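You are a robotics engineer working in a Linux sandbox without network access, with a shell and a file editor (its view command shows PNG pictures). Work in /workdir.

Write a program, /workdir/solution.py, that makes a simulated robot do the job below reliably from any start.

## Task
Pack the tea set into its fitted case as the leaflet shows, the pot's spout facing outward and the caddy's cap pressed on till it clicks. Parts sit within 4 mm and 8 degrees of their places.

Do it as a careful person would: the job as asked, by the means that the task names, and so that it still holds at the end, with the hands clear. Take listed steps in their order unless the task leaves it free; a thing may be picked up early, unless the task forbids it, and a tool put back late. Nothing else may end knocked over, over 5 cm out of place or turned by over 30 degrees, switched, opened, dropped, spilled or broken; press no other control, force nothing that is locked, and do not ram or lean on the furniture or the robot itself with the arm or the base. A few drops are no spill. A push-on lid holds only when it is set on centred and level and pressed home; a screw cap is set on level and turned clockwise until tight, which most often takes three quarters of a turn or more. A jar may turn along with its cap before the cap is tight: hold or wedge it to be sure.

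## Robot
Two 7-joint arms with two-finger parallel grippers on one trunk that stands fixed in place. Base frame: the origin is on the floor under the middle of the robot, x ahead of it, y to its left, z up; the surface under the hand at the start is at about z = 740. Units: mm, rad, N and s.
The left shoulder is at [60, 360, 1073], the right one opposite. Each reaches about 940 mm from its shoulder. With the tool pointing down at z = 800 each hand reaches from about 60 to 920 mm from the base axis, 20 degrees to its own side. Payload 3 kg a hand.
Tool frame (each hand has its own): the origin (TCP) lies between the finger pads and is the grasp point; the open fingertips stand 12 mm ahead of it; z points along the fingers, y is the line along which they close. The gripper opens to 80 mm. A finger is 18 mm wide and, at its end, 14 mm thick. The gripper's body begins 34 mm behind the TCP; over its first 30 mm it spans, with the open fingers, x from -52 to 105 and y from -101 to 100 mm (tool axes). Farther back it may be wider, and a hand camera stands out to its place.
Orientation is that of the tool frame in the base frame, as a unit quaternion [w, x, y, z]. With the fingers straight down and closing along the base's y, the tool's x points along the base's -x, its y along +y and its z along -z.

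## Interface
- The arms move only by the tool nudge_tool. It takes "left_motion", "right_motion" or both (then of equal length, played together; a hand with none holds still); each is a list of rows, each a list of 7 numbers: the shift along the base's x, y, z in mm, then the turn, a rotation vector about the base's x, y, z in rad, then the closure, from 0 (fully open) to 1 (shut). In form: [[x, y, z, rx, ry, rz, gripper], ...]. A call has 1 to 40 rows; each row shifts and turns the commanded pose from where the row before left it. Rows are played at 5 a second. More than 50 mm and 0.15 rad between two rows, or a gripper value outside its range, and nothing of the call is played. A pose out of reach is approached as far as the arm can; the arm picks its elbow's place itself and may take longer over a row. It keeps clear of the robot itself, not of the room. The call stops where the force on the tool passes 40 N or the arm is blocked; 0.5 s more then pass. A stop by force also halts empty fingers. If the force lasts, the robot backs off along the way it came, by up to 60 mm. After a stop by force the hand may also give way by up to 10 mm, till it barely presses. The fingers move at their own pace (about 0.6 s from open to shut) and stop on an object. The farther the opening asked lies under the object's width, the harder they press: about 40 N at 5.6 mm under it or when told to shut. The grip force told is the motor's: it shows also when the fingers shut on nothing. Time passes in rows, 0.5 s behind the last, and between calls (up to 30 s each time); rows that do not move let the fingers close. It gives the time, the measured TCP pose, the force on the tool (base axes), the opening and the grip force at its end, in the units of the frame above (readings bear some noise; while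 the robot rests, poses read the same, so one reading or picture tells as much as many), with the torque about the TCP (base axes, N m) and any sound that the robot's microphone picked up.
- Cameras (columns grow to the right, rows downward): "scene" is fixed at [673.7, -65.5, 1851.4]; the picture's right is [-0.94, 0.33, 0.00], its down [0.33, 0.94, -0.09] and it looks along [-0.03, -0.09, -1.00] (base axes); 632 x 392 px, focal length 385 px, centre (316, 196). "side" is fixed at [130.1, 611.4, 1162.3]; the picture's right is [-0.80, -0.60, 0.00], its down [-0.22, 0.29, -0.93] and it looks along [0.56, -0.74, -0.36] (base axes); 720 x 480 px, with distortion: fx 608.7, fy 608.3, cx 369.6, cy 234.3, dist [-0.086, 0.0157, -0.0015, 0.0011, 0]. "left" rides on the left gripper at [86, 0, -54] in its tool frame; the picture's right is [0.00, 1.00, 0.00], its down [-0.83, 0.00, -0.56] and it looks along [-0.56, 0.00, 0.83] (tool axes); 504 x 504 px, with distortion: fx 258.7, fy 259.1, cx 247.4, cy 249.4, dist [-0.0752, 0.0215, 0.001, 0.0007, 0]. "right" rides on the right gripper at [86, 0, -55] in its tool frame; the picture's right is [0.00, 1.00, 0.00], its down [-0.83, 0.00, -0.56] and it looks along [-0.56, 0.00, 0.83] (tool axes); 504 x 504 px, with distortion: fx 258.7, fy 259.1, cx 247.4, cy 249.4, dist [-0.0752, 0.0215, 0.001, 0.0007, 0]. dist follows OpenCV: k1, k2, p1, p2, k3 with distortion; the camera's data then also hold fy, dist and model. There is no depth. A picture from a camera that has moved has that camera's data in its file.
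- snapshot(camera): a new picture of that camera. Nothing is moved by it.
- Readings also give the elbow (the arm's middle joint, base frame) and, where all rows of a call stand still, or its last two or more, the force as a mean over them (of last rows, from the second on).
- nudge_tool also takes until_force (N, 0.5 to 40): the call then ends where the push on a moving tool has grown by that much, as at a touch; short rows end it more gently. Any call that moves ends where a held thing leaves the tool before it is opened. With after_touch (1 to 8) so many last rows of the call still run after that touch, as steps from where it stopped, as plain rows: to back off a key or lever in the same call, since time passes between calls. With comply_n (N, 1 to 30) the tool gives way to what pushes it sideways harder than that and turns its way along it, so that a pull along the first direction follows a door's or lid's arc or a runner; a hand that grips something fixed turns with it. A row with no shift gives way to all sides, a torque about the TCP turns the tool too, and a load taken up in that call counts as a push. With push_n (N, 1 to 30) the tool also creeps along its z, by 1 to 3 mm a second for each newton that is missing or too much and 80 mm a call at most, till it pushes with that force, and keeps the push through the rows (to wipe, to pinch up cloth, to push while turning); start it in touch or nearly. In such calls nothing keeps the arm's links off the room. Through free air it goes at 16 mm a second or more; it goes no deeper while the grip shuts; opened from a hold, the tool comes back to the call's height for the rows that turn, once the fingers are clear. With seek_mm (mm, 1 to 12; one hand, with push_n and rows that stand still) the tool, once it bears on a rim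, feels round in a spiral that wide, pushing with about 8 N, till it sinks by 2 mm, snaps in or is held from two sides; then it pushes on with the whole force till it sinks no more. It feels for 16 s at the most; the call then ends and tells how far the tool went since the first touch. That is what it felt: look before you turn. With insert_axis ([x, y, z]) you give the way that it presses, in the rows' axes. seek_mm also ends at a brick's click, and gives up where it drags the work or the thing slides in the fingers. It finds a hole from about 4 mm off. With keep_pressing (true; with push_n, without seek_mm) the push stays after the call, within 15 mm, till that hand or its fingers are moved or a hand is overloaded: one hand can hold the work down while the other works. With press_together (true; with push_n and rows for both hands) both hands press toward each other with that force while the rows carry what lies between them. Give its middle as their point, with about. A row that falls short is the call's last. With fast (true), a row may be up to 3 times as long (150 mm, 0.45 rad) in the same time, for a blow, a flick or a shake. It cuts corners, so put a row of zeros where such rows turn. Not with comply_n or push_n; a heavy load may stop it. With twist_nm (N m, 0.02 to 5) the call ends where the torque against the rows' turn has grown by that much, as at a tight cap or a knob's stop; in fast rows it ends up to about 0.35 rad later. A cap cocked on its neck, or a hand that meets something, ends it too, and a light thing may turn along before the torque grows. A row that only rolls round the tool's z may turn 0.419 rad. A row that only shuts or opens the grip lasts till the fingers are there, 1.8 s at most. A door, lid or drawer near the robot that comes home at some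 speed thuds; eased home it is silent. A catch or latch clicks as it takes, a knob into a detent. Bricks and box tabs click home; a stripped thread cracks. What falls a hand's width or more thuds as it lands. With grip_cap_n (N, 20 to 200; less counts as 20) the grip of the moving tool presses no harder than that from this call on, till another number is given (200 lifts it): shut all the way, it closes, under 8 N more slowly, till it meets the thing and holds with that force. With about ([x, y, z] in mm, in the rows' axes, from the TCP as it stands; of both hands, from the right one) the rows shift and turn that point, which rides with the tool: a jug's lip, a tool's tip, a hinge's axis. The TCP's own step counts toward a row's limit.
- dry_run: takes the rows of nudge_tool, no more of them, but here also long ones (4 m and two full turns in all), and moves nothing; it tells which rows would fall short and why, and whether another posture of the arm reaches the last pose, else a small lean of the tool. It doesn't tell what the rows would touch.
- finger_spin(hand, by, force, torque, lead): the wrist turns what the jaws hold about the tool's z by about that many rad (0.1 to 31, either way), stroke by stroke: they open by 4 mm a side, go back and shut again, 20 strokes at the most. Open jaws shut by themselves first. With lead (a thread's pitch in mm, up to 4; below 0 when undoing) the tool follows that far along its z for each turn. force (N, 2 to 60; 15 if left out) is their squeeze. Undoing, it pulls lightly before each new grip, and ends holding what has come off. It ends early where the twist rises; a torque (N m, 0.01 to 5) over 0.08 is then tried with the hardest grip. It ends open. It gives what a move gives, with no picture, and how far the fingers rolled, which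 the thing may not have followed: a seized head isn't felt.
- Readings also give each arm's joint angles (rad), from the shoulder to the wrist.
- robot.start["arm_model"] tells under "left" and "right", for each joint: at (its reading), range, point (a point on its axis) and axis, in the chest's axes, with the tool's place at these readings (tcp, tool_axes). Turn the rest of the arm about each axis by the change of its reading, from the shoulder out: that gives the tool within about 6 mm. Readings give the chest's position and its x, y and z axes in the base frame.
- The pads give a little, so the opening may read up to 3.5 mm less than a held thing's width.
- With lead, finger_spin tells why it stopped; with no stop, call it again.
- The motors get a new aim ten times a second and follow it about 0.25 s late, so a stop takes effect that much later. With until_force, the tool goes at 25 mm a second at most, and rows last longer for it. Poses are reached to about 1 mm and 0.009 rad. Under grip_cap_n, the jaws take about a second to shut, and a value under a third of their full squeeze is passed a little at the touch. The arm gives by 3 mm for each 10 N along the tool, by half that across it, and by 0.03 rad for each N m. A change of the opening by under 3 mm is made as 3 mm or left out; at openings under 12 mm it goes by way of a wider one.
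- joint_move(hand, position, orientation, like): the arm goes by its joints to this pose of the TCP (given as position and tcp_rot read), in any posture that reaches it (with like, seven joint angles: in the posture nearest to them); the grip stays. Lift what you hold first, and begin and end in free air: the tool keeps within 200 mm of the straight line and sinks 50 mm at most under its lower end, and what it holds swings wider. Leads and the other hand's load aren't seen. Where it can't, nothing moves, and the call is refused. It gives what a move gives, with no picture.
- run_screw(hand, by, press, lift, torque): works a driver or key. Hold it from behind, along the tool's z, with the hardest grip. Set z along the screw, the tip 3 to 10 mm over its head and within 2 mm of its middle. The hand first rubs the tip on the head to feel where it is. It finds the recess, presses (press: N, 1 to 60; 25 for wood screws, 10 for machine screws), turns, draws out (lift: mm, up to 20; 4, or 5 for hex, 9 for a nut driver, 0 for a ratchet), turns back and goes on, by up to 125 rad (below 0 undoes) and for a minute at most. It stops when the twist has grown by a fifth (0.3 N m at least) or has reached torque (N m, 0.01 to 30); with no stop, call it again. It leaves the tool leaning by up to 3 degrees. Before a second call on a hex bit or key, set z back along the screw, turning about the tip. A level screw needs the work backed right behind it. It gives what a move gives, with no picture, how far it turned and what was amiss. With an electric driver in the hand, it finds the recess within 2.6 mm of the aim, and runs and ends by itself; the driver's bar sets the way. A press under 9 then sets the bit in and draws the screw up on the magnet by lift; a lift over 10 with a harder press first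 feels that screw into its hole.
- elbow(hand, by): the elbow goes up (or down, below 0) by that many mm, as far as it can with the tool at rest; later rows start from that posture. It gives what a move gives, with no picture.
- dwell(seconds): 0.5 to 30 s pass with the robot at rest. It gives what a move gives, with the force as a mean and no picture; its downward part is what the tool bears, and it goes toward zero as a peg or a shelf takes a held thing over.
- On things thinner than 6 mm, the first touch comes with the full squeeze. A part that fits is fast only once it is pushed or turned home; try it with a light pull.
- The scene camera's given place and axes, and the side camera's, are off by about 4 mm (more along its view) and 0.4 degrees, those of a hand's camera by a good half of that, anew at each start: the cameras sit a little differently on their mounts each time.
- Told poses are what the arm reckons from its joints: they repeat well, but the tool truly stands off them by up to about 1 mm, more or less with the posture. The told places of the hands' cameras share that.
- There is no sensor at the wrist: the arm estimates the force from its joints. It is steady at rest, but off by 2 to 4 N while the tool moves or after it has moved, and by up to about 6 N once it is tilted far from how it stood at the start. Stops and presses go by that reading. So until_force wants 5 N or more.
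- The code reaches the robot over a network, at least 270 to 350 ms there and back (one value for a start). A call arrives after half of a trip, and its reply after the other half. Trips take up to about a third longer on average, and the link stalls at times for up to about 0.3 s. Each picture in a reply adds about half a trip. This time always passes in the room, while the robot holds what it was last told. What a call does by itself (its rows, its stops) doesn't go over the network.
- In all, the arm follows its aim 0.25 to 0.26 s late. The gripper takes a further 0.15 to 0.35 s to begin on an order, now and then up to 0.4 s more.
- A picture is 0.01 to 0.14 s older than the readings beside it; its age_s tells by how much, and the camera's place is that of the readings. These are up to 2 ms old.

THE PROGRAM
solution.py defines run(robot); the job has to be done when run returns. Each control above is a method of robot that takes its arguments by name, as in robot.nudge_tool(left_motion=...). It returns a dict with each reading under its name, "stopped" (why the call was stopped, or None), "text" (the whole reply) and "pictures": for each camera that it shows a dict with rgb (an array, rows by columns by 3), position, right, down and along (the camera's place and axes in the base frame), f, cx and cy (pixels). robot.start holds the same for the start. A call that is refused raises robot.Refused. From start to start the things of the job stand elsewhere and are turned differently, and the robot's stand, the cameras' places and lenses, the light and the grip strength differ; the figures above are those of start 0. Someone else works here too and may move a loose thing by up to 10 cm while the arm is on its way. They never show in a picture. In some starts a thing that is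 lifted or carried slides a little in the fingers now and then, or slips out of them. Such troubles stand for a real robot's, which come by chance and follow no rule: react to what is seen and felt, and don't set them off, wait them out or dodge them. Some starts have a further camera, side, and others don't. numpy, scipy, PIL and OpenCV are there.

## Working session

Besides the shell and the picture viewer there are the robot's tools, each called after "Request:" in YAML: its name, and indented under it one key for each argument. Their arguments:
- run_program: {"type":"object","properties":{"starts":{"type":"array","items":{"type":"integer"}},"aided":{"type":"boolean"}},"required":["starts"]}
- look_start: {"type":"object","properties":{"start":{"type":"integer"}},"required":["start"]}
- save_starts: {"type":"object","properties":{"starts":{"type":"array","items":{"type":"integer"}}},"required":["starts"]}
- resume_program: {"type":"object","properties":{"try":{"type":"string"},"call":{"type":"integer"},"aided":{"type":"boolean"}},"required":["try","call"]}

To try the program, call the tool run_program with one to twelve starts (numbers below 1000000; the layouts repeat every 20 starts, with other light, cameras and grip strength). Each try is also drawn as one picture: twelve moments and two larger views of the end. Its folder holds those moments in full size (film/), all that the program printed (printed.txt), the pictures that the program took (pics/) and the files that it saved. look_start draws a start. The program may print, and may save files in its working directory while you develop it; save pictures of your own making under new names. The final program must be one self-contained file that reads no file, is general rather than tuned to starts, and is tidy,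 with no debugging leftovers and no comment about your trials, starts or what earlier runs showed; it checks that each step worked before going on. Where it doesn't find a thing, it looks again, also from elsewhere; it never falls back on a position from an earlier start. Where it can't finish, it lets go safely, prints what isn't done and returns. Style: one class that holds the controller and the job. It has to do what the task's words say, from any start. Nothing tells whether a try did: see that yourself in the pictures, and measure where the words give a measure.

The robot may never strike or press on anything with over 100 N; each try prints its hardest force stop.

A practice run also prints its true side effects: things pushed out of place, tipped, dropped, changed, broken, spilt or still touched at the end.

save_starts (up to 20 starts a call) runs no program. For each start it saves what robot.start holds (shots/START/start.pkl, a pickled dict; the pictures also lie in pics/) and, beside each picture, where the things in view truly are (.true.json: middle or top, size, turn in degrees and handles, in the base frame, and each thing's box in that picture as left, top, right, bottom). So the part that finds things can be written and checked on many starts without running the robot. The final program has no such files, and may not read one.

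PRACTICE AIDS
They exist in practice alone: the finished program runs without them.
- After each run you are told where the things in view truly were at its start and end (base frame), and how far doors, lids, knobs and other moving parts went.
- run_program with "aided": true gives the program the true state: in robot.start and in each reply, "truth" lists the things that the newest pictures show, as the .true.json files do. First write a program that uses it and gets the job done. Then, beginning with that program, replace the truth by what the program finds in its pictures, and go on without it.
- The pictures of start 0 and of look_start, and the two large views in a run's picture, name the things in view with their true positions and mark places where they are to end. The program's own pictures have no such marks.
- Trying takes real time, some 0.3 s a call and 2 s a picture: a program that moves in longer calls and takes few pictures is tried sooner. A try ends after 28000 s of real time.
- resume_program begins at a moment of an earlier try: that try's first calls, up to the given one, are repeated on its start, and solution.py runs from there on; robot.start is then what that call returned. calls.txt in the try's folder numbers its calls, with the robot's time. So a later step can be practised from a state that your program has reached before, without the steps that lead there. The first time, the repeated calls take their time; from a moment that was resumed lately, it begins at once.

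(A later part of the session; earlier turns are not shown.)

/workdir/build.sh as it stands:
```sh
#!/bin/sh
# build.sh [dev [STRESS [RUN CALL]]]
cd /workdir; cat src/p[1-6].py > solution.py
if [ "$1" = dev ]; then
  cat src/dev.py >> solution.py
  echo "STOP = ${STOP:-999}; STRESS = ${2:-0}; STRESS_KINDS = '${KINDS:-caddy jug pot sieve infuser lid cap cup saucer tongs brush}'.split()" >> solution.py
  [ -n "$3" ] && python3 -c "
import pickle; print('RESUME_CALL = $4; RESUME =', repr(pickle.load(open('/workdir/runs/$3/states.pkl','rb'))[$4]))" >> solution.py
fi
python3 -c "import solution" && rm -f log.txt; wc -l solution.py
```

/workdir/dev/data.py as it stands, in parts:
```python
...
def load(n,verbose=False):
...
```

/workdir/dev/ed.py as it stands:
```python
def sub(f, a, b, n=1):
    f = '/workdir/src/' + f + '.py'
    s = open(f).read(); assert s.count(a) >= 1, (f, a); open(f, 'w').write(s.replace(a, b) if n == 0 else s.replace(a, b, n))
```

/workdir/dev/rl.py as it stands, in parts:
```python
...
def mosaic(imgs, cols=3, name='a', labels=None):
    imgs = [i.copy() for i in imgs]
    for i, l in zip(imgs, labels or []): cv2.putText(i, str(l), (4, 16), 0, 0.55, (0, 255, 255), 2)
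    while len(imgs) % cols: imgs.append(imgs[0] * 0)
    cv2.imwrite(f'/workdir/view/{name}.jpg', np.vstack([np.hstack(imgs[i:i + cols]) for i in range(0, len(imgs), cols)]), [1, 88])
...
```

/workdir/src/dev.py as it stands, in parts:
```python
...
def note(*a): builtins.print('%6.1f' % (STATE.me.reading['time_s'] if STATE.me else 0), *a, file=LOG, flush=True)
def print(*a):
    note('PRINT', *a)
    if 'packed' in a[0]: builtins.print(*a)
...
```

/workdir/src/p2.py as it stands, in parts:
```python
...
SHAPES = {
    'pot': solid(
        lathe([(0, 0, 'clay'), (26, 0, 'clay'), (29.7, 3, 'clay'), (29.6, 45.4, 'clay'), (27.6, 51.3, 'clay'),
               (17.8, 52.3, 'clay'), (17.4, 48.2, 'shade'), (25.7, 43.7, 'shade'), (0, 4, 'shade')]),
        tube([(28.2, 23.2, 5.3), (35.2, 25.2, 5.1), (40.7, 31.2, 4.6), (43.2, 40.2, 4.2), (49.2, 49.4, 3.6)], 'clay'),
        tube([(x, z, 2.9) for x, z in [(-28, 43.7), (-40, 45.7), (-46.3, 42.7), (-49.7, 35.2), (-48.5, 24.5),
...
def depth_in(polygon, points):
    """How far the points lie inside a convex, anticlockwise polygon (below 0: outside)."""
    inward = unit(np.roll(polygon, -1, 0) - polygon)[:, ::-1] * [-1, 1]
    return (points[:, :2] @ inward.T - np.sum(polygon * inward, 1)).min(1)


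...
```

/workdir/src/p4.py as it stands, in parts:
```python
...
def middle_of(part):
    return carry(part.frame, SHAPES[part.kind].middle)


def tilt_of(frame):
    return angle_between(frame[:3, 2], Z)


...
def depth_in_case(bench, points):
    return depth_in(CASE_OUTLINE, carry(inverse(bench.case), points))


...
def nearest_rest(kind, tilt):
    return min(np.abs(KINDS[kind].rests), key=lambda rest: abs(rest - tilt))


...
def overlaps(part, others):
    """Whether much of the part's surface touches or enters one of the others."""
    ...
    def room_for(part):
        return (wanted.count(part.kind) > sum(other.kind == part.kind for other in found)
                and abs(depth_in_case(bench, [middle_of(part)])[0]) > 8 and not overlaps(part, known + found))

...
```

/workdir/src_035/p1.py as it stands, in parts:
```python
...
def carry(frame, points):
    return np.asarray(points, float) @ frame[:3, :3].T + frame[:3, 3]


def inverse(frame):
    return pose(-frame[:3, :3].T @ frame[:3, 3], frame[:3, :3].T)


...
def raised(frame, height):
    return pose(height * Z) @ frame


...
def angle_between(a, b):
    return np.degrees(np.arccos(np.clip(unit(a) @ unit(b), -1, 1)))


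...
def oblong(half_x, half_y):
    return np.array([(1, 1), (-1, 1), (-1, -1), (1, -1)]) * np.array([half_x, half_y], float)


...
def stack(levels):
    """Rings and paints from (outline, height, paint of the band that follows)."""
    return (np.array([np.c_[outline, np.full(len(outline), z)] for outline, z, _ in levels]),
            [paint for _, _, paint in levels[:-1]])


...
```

```bash
cd /workdir/dev && cat ed.py && python3 - <<'EOF'
from ed import sub
sub('p4', """            repeats = sum(np.linalg.norm(place - middle_of(part)) < 25 for place in tried)
            if part.score > 0.25 and len(tried) < 10 + 4 * wanted.count(kind) and repeats < 4 and room_for(part):
                tried.append(middle_of(part))
""", """            repeats = sum(np.linalg.norm(middle_of(other) - middle_of(part)) < 25
                          and angle_between(other.frame[:3, 2], part.frame[:3, 2]) < 45 for other in tried)
            if part.score > 0.25 and len(tried) < 30 + 4 * wanted.count(kind) and repeats < 3 and room_for(part):
                tried.append(part)
""")
EOF
export OMP_NUM_THREADS=1 OPENBLAS_NUM_THREADS=1; (python3 reg2.py '039*' '040_start7[56]' > o1 2>&1 & python3 reg2.py '040_start6*' '040_start7[023]' > o2 2>&1; wait); cat o1 o2 | sed 's/.saucer [^|]*| [^t]*t0 dy0./S/g'
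```

```text
def sub(f, a, b, n=1):
    f = '/workdir/src/' + f + '.py'
    s = open(f).read(); assert s.count(a) >= 1, (f, a); open(f, 'w').write(s.replace(a, b) if n == 0 else s.replace(a, b, n))
039_start60 17 19s inf0.58 cup0.64 cup0.65 [S, S, S] tray [ 679.5 -150.4]
039_start61 17 26s ton0.41 bru0.56 inf0.57 ['tongs [ 366.8 -333.3  740.6] t0.0 y70 s0.41 | [367.0, -333.0, 747.0] t0 dy177'] tray [577.8  50. ]
039_start62 17 21s ton0.50 inf0.63 cup0.74 ['tongs [ 378.8 -393.7  740.2] t0.0 y101 s0.50 | [371.0, -355.0, 747.0] t0 dy180'] tray [580.5  -0.8]
039_start63 17 22s ton0.58 inf0.62 cup0.72 ['tongs [ 518.7 -528.6  740.5] t8.1 y-15 s0.58 | [520.0, -527.0, 747.0] t0 dy-0'] tray [580.1 -50. ]
039_start64 17 17s ton0.68 inf0.70 sau0.75 [] tray [ 629.7 -100.5]
039_start71 17 23s inf0.51 pot0.64 cup0.65 [S, S, S] tray [579.5 -50.5]
040_start75 17 22s ton0.47 lid0.62 bru0.65 ['tongs [ 546.8 -467.6  740.3] t0.0 y-2 s0.47 | [546.0, -468.0, 756.0] t8 dy1'] tray [678.7 -49.2]
040_start76 17 18s inf0.63 pot0.68 cup0.71 [] tray [630.1  -0.8]
040_start65 17 18s inf0.63 sie0.68 cad0.73 [] tray [580.3  -0. ]
040_start66 17 19s inf0.55 pot0.70 cup0.72 [] tray [579.9 -99.9]
040_start67 17 19s inf0.51 cup0.67 cup0.68 [S, S] tray [580.7 -51.4]
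040_start68 17 24s ton0.54 inf0.59 bru0.70 [] tray [629.8   0.8]
040_start69 17 21s inf0.52 cup0.67 cup0.67 [S, S] tray [ 679.  -150.7]
040_start70 17 24s bru0.52 inf0.55 cup0.65 [] tray [579.3  49.7]
040_start72 17 17s inf0.65 cup0.71 cup0.72 [] tray [ 628.4 -100.7]
040_start73 17 18s inf0.66 ton0.70 cup0.72 [] tray [ 579.2 -100.5]
```

```bash
cd /workdir/dev && ls ../shots | tr '\n' ' '; cat > tab.py <<'EOF'
from rl import *
import json, glob
imgs = []
for n in range(20):
    st = pickle.load(open(f'/workdir/shots/{n}/start.pkl', 'rb')); p = st['pictures']['scene']
    T = json.load(open(glob.glob(f'/workdir/shots/{n}/**/*scene*.true.json', recursive=True)[0]))
    X_, Y_ = np.meshgrid(np.arange(1100, 100, -5.), np.arange(900, -900, -5.), indexing='ij')
    d = np.stack([X_, Y_, X_ * 0 + 740], -1) - p['position']
    z = d @ p['along']; u = p['cx'] + p['f'] * (d @ p['right']) / z; v = p['cy'] + p['f'] * (d @ p['down']) / z
    img = cv2.remap(np.ascontiguousarray(p['rgb'][..., ::-1]), u.astype(np.float32), v.astype(np.float32), 1)
    for y in (-600, 0, 600): cv2.line(img, ((900 - y) // 5, 0), ((900 - y) // 5, 8), (0, 0, 255), 1)
    for x in (300, 900): cv2.line(img, (0, (1100 - x) // 5), (8, (1100 - x) // 5), (0, 0, 255), 1)
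    imgs.append(img)
mosaic(imgs, 4, 'a', range(20))
EOF
python3 tab.py
```

```text
0 1 10 11 12 13 14 15 16 17 18 19 2 3 4 5 6 7 8 9 
```

View /workdir/view/a.jpg

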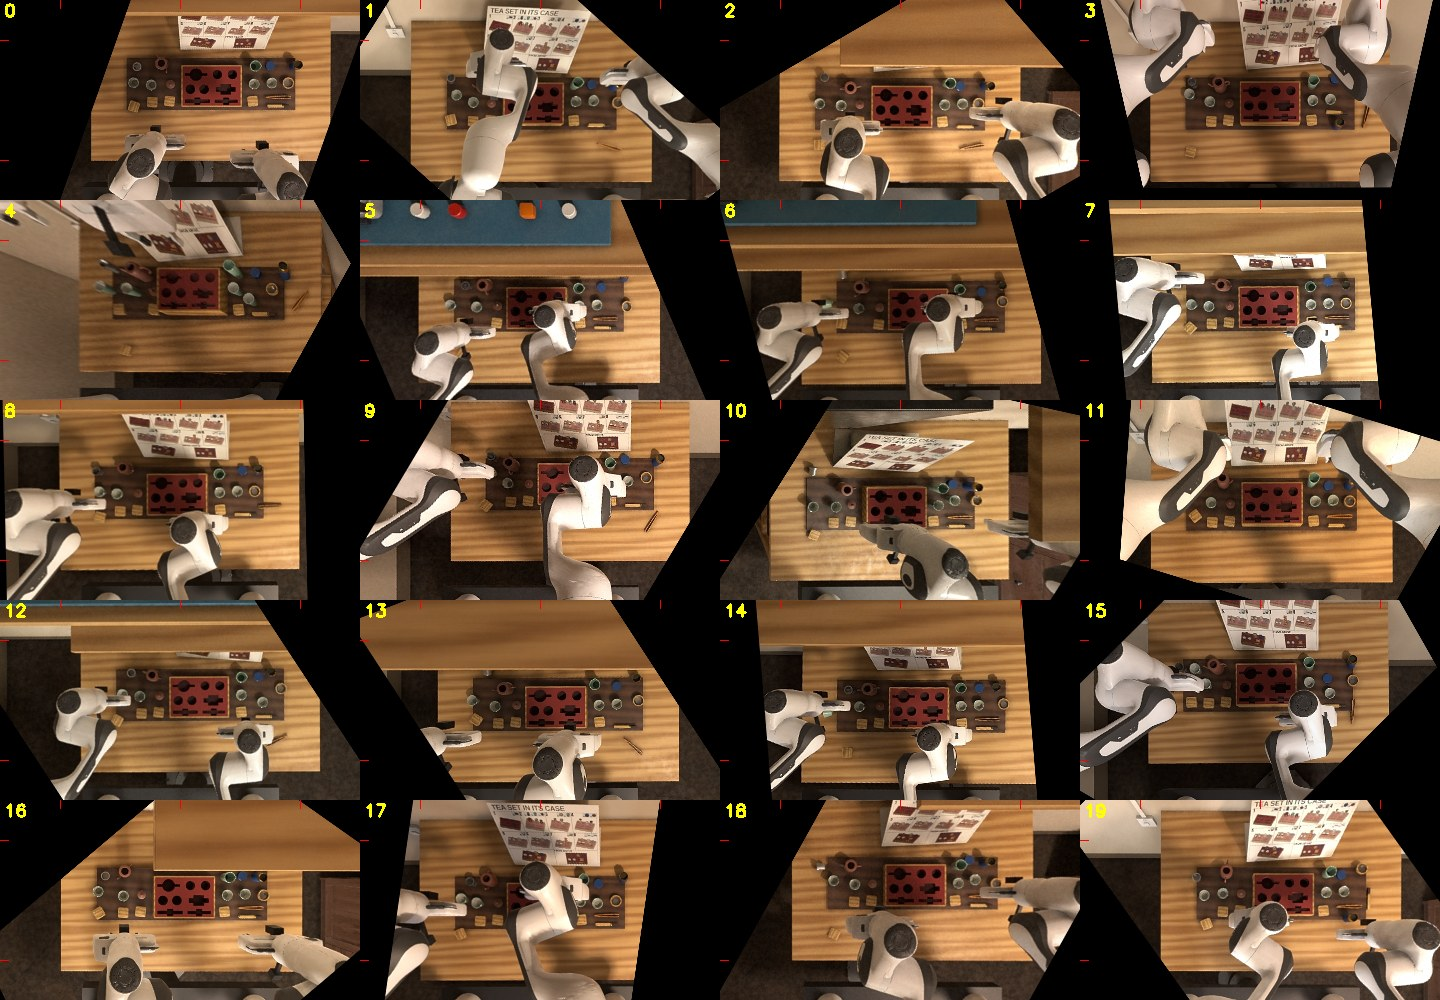

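```bash
cd /workdir/dev && python3 - <<'EOF'
from ed import sub
sub('p2', "TRAY_OUTLINE = oblong(128.5, 418)\n", "TRAY_OUTLINE = oblong(128.5, 418)\nTABLE_OUTLINE = oblong(400, 600) + (15, 0)\n")
sub('p4', """def ground(bench, points):
""", """def on_table(bench, point):
    return depth_in(TABLE_OUTLINE, carry(inverse(bench.tray), [point]))[0] > 15


def ground(bench, points):
""")
sub('p4', """        return (wanted.count(part.kind) > sum(other.kind == part.kind for other in found)
                and abs(depth_in_case(bench, [middle_of(part)])[0]) > 8 and not overlaps(part, known + found))
""", """        middle = middle_of(part)
        return (wanted.count(part.kind) > sum(other.kind == part.kind for other in found) and on_table(bench, middle)
                and abs(depth_in_case(bench, [middle])[0]) > 8 and not overlaps(part, known + found))
""")
sub('dev', "note('  case #%d' % v[0].n, r,", "v and note('  case #%d' % v[0].n, r,")
EOF
cat > f75.py <<'EOF'
from rl import *
st = pickle.load(open('/workdir/runs/040_start75/states.pkl', 'rb')); print(sorted(st))
EOF
python3 f75.py; grep -v "^ *[0-9.]* *\(case\|gap\|inplace\|dry\)" ../runs/040_start75/log.txt | cut -c1-200 | awk '/DROP tongs/{f=1} f' | head -60; grep -n "def tongs" -A22 ../src/p2.py; grep -n "tongs" ../src/p2.py; sed -n 62,75p ../src/p2.py
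```

```text
[0, 91, 126, 145, 191, 217, 244, 269, 308, 342, 379, 395, 439, 455, 498, 514, 551, 567, 610, 635, 662, 688, 708, 746, 784, 820, 857, 896, 923, 964, 1006, 1043, 1081, 1118, 1157]
1324.3 DROP tongs [ 468.9 -166.7  789.1] row 9 of 14 case [-204.1 -116.8    2.1]
1326.6 PRINT Setback: the tongs slipped out of the fingers.
1326.6 -- attempt at call 708 [  4 -38 -15 151 -10  66  -4] [ 137  -30 -118  142  -53   34   63]
1339.7   near [ 469.5 -166.8  779.8] #187 []
1339.7 refound [('tongs', '[ 492.8 -251.   747.8] t91.9 y20', 0.63, '| truth d[0.3 0.  0.6] t90 y20.0')] []
1339.7 plan 15 tongs right RELAY [ 467.2 -180.4  792.3] c29.0 lean 0 54 tilt 92 91 w15 open 31 head 20 45 call 721
1379.1   study #189 True [ 492.6 -251.1  747.7] t91.1 y20 s0.91 e0.95 | truth d[ 0.  -0.1  0.6] t90 y20.0
1379.1 plan 15 tongs right RELAY [ 467.1 -180.4  791.9] c28.7 lean 0 54 tilt 91 91 w15 open 31 head 20 45 call 728
1391.2   study #190 True [ 492.6 -251.   747.6] t90.9 y20 s0.88 e0.94 | truth d[0.  0.  0.4] t90 y20.0
1396.5   study #191 True [ 492.  -251.1  747.4] t90.1 y20 s0.84 e0.90 | truth d[-0.5 -0.   0.4] t90 y20.0
1407.7   armroom 195 sink 167 [ 157.9  -44.8 -116.1  102.5  -33.5  115.7   13.2]
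1407.7   armroom 195 sink 167 [ 157.9  -44.8 -116.1  102.5  -33.5  115.7   13.2]
1415.7   load #192 [-0.5 -0.3  0.1 -0.   0.2  0.1] e0.91 gap 14.4 err [125.8 189.1 -37.2 -81.8  92.5 122.1]
1421.2   release [-125.2 -188.9   11.9   81.5  -93.  -121.6] [3.1, -0.9, 4.5] call 743
1426.1 -- attempt at call 746 [  4 -38 -15 151 -10  66  -4] [ 158  -65 -117  101  -48  112   21]
1442.1   near [ 462.4 -175.7  791.1] #196 []
1442.1 refound [('tongs', '[ 445.  -184.   747.7] t91.4 y46', 0.78, '| truth d[-0.6 -0.2  0.5] t90 y46.0')] []
1442.1 plan 15 tongs right RELAY [ 454.2 -175.1  791.8] c28.7 lean 0 54 tilt 91 91 w15 open 31 head 46 90 call 759
1475.6   study #198 True [ 445.5 -183.7  747.3] t90.6 y46 s0.87 e0.91 | truth d[-0.1  0.1  0.3] t90 y46.0
1475.6 plan 15 tongs right RELAY [ 454.2 -175.2  791.8] c28.5 lean 0 54 tilt 91 90 w15 open 31 head 46 90 call 766
1488.1   study #199 True [ 445.6 -183.6  747.3] t89.8 y46 s0.84 e0.90 | truth d[-0.   0.2  0.3] t90 y46.0
1493.6   study #200 True [ 445.6 -183.7  747.2] t89.1 y46 s0.78 e0.83 | truth d[-0.   0.1  0.3] t90 y46.0
1505.1   armroom 234 sink 167 [ 153.4  -43.  -102.4  119.9  -61.4  113.2  -12.2]
1505.1   armroom 234 sink 167 [ 153.4  -43.  -102.4  119.9  -61.4  113.2  -12.2]
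1513.2   load #201 [ 1.2 -0.2 -0.1 -0.  -0.6 -0. ] e0.80 gap 14.1 err [142.9 186.4 -39.7 -96.2 -46.7 -95.3]
1516.2    stop 781 right stopped in row 9 (right hand): the force on the tool changed by as much as was asked; the commanded pose now lies on the row's line, as far along as the tool got [461.1, -169.
1518.9   release [-143.9 -185.6   13.1   96.    47.1   94.8] [0.1, -3.7, -0.3] call 781
1524.0 -- attempt at call 784 [  4 -38 -15 151 -10  66  -4] [ 161  -60 -114  118  -73  112   -3]
1541.5   near [ 461.3 -175.3  791.7] #205 []
1541.5 refound [('tongs', '[ 446.8 -204.6  747.2] t87.6 y84', 0.67, '| truth d[ 0.2 -0.4  0.5] t90 y84.0')] []
1541.5 plan 15 tongs right RELAY [ 456.4 -169.9  748. ] c26.8 lean 0 2 tilt 88 88 w15 open 31 head 84 45 call 797
1579.3   study #207 True [ 447.3 -204.3  745.8] t86.6 y84 s0.91 e0.94 | truth d[ 0.8 -0.2 -0.8] t90 y84.0
1579.3 plan 15 tongs right RELAY [ 456.4 -180.5  748. ] c24.9 lean 0 1 tilt 87 87 w15 open 31 head 84 135 call 804
1590.6   study #208 True [ 447.4 -204.3  746.5] t85.7 y84 s0.85 e0.89 | truth d[ 0.8 -0.2  0. ] t90 y84.0
1596.3   study #209 True [ 446.7 -204.2  747.4] t90.0 y84 s0.81 e0.87 | truth d[ 0.1 -0.   0.4] t90 y84.0
1604.8   load #210 [ 0.7 -0.2  0.2 -0.  -0.1  0.1] e0.79 gap 14.1 err [147.9 192.3  -2.6  97.7  39.6 103.2]
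1607.4    stop 817 right stopped in row 9 (right hand): the force on the tool changed by as much as was asked; the commanded pose now lies on the row's line, as far along as the tool got [460.5, -174.
1610.0   release [-149.3 -191.   -22.9  -97.3  -40.3 -103.2] [1.0, -0.1, 2.1] call 817
1615.1 -- attempt at call 820 [  4 -38 -15 151 -10  66  -4] [ 123  -63 -108  140  -85   59  -58]
1632.4   near [ 461.7 -175.1  747.7] #214 []
1632.4 refound [('tongs', '[ 466.6 -169.1  747.3] t88.9 y136', 0.72, '| truth d[ 0.4 -0.5  0.4] t90 y136.0')] []
1663.7 plan 15 tongs left RELAY [ 467.  -133.9  748. ] c26.9 lean 0 1 tilt 89 89 w15 open 31 head -44 -45 call 834
1677.5   study #216 True [ 465.6 -169.5  747.4] t87.1 y136 s0.90 e0.94 | truth d[-0.6 -0.9  0.8] t90 y136.0
1677.5 plan 15 tongs left RELAY [ 467.  -133.9  748. ] c27.0 lean 0 2 tilt 87 87 w15 open 31 head -44 -45 call 841
1688.8   study #217 True [ 465.6 -169.6  747.4] t86.7 y136 s0.87 e0.91 | truth d[-0.6 -1.   0.8] t90 y136.0
1694.0   study #218 True [ 466.  -169.5  747.4] t89.8 y136 s0.81 e0.87 | truth d[-0.3 -0.8  0.4] t90 y136.0
1701.3   load #219 [ 0.1 -0.2 -0.  -0.   0.  -0.2] e0.89 gap 14.1 err [123.9 155.9  -2.1 -97.7 -40.2 102.6]
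1706.8   release [-124.3 -155.5  -22.6   98.1   40.9 -103.2] [-0.8, -1.4, 2.7] call 854
1711.9 -- attempt at call 857 [ 54  39  -3 106   3  34   4] [ 51 -63 -51 148 -44  85  26]
1731.3   near [ 461.5 -139.1  748.2] #223 []
1731.3 refound [('tongs', '[ 467.7 -133.2  747.7] t91.3 y135', 0.72, '| truth d[ 0.3 -0.5  0.5] t90 y135.0')] []
1731.3 plan 15 tongs right RELAY [ 469.2 -139.4  795.7] c29.1 lean 18 46 tilt 91 91 w15 open 31 head 135 90 call 871
1768.8   study #225 True [ 468.2 -132.9  747. ] t94.5 y135 s0.91 e0.94 | truth d[ 0.9 -0.1 -0.6] t90 y135.0
1768.8 plan 15 tongs right RELAY [ 468.9 -140.1  797.9] c28.5 lean 27 54 tilt 94 76 w17 open 33 head 150 90 call 878
1783.2   study #226 True [ 467.9 -133.4  746.8] t89.3 y135 s0.92 e0.95 | truth d[ 0.6 -0.6 -0.1] t90 y135.0
1788.8   study #227 True [ 467.6 -133.8  746.6] t82.0 y135 s0.94 e0.98 | truth d[ 0.3 -1.   0.6] t90 y135.0
1801.5   armroom 142 sink 153 [ 95.9 -75.  -97.5 152.1 -47.   28.  -52.7]
1801.5   armroom 142 sink 153 [ 95.9 -75.  -97.5 152.1 -47.   28.  -52.7]
1809.0   load #228 [0. 0. 0. 0. 0. 0.] e0.09 gap 14.1 err [121.5 161.4 -51.9  64.3  52.3 -75.3]
1811.7    stop 893 right stopped in row 9 (right hand): the force on the tool changed by as much as was asked; the commanded pose now lies on the row's line, as far along as the tool got [462.7, -150.
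17:def tongs_shape():
18-    arm = [(-60, 1.35, 1.35), (-46.5, 2.15, 2.15), (-12, 5.1, 1.5), (45, 6.3, 1.6), (60, 4.5, 1.5)]
19-    shape = solid(*[bar([(x, oblong(half, 7.5) + (side * y, 7.5), 'cane') for x, y, half in arm]) for side in (-1, 1)])
20-    sides = np.where(shape.normals[:, 1] * shape.skin[:, 1] < 0, 'cleft', 'brass')
21-    shape.paints = np.where(np.abs(shape.normals[:, 1]) > 0.5, sides, 'cane')
22-    return shape
23-
24-
25-def brush_shape():
26-    sections = [(-55, 5.5, 6, 'bamboo'), (-52, 7, 7.5, 'bamboo'), (16, 7, 7.5, 'bamboo'), (18, 6.4, 6.4, 'brass'),
27-                (25.3, 6.4, 6.4, 'bristle'), (54.5, 6.2, 6.2, 'bristle')]
28-    return solid(bar([(x, rounded(wide, high, 2.6) + (0, 7.5), paint) for x, wide, high, paint in sections]))
29-
30-
31-SHAPES = {
32-    'pot': solid(
33-        lathe([(0, 0, 'clay'), (26, 0, 'clay'), (29.7, 3, 'clay'), (29.6, 45.4, 'clay'), (27.6, 51.3, 'clay'),
34-               (17.8, 52.3, 'clay'), (17.4, 48.2, 'shade'), (25.7, 43.7, 'shade'), (0, 4, 'shade')]),
35-        tube([(28.2, 23.2, 5.3), (35.2, 25.2, 5.1), (40.7, 31.2, 4.6), (43.2, 40.2, 4.2), (49.2, 49.4, 3.6)], 'clay'),
36-        tube([(x, z, 2.9) for x, z in [(-28, 43.7), (-40, 45.7), (-46.3, 42.7), (-49.7, 35.2), (-48.5, 24.5),
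37-                                       (-40, 16), (-28, 14.5)]], 'clay')),
38-    'jug': jug_shape(),
39-    'caddy': solid(lathe([(0, 0, 'blue'), (22, 0, 'blue'), (22, 48.2, 'brass'), (21.1, 50.5, 'brass'),
17:def tongs_shape():
57:    'tongs': tongs_shape(),
61:BARS = ('tongs', 'brush')
87:    'tongs': traits(12, 3, (0,), 1, (0, 180), [(180, 0)]),
118:         step('tongs', (-76.2, 68), -12, 12, -90), step('brush', (-76.2, -70), -12, 12, -90)]
ROUND = 360


def traits(hold, reach, rests, symmetry=ROUND, azimuths=range(0, 360, 15), lookalikes=((0, 180),)):
    """What the finder and the hands need to know of a kind of part.

    hold: the height at which the pads take it; reach: how far the fingertips pass that point;
    rests: the tilts at which it lies still; symmetry: how many turns about its z leave it as it was;
    azimuths: the sides from which it can be taken; lookalikes: (yaw, roll) of poses that look much the same.
    """
    return Record(hold=hold, reach=reach, rests=rests, symmetry=symmetry, azimuths=azimuths, lookalikes=lookalikes)


ACROSS_SPOUT = [side + off for side in (0, 180) for off in (0, -15, 15, -30, 30)]
```

```bash
cd /workdir/dev && python3 - <<'EOF'
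from ed import sub
sub('p5', """        rest = nearest_rest(kind, tilt_of(frame) + 18)
        stances.append((raised(frame, drop), rest / 6 + tilt_of(frame) / 8 + drop / 3))
""", """        rest, height = nearest_rest(kind, tilt_of(frame) + 18), carry(frame, SHAPES[kind].middle)[2]
        stances.append((raised(frame, drop), rest / 6 + tilt_of(frame) / 8 + drop / 3 + height / 40))
""")
EOF
export OMP_NUM_THREADS=1 OPENBLAS_NUM_THREADS=1; python3 reg2.py '040_start70' '039_start6[13]' | cut -c1-200; cd .. && ./build.sh dev 0 && cat dev/sum.sh
```

```text
039_start61 17 31s ton0.41 bru0.56 inf0.57 ['tongs [ 366.8 -333.3  740.6] t0.0 y70 s0.41 | [367.0, -333.0, 747.0] t0 dy177'] tray [577.8  50. ]
039_start63 17 21s ton0.58 inf0.62 cup0.72 ['tongs [ 518.7 -528.6  740.5] t8.1 y-15 s0.58 | [520.0, -527.0, 747.0] t0 dy-0'] tray [580.1 -50. ]
040_start70 17 24s bru0.52 inf0.55 cup0.65 [] tray [579.3  49.7]
2008 solution.py
#!/bin/bash
# summary of troubles in runs with prefix $1
for d in /workdir/runs/$1_start*; do
  echo "== $(basename $d) $(grep -c PACKED $d/log.txt) packed, $(grep -c RELAY $d/log.txt) relay plans, $(grep PACKED $d/log.txt | tail -1 | grep -o 'cpu.*')"
  grep -E "PRINT|Traceback|Error|missing \['" $d/log.txt | grep -v "is packed" | cut -c1-${2:-130} | sed 's/PRINT Setback: //'
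done
```

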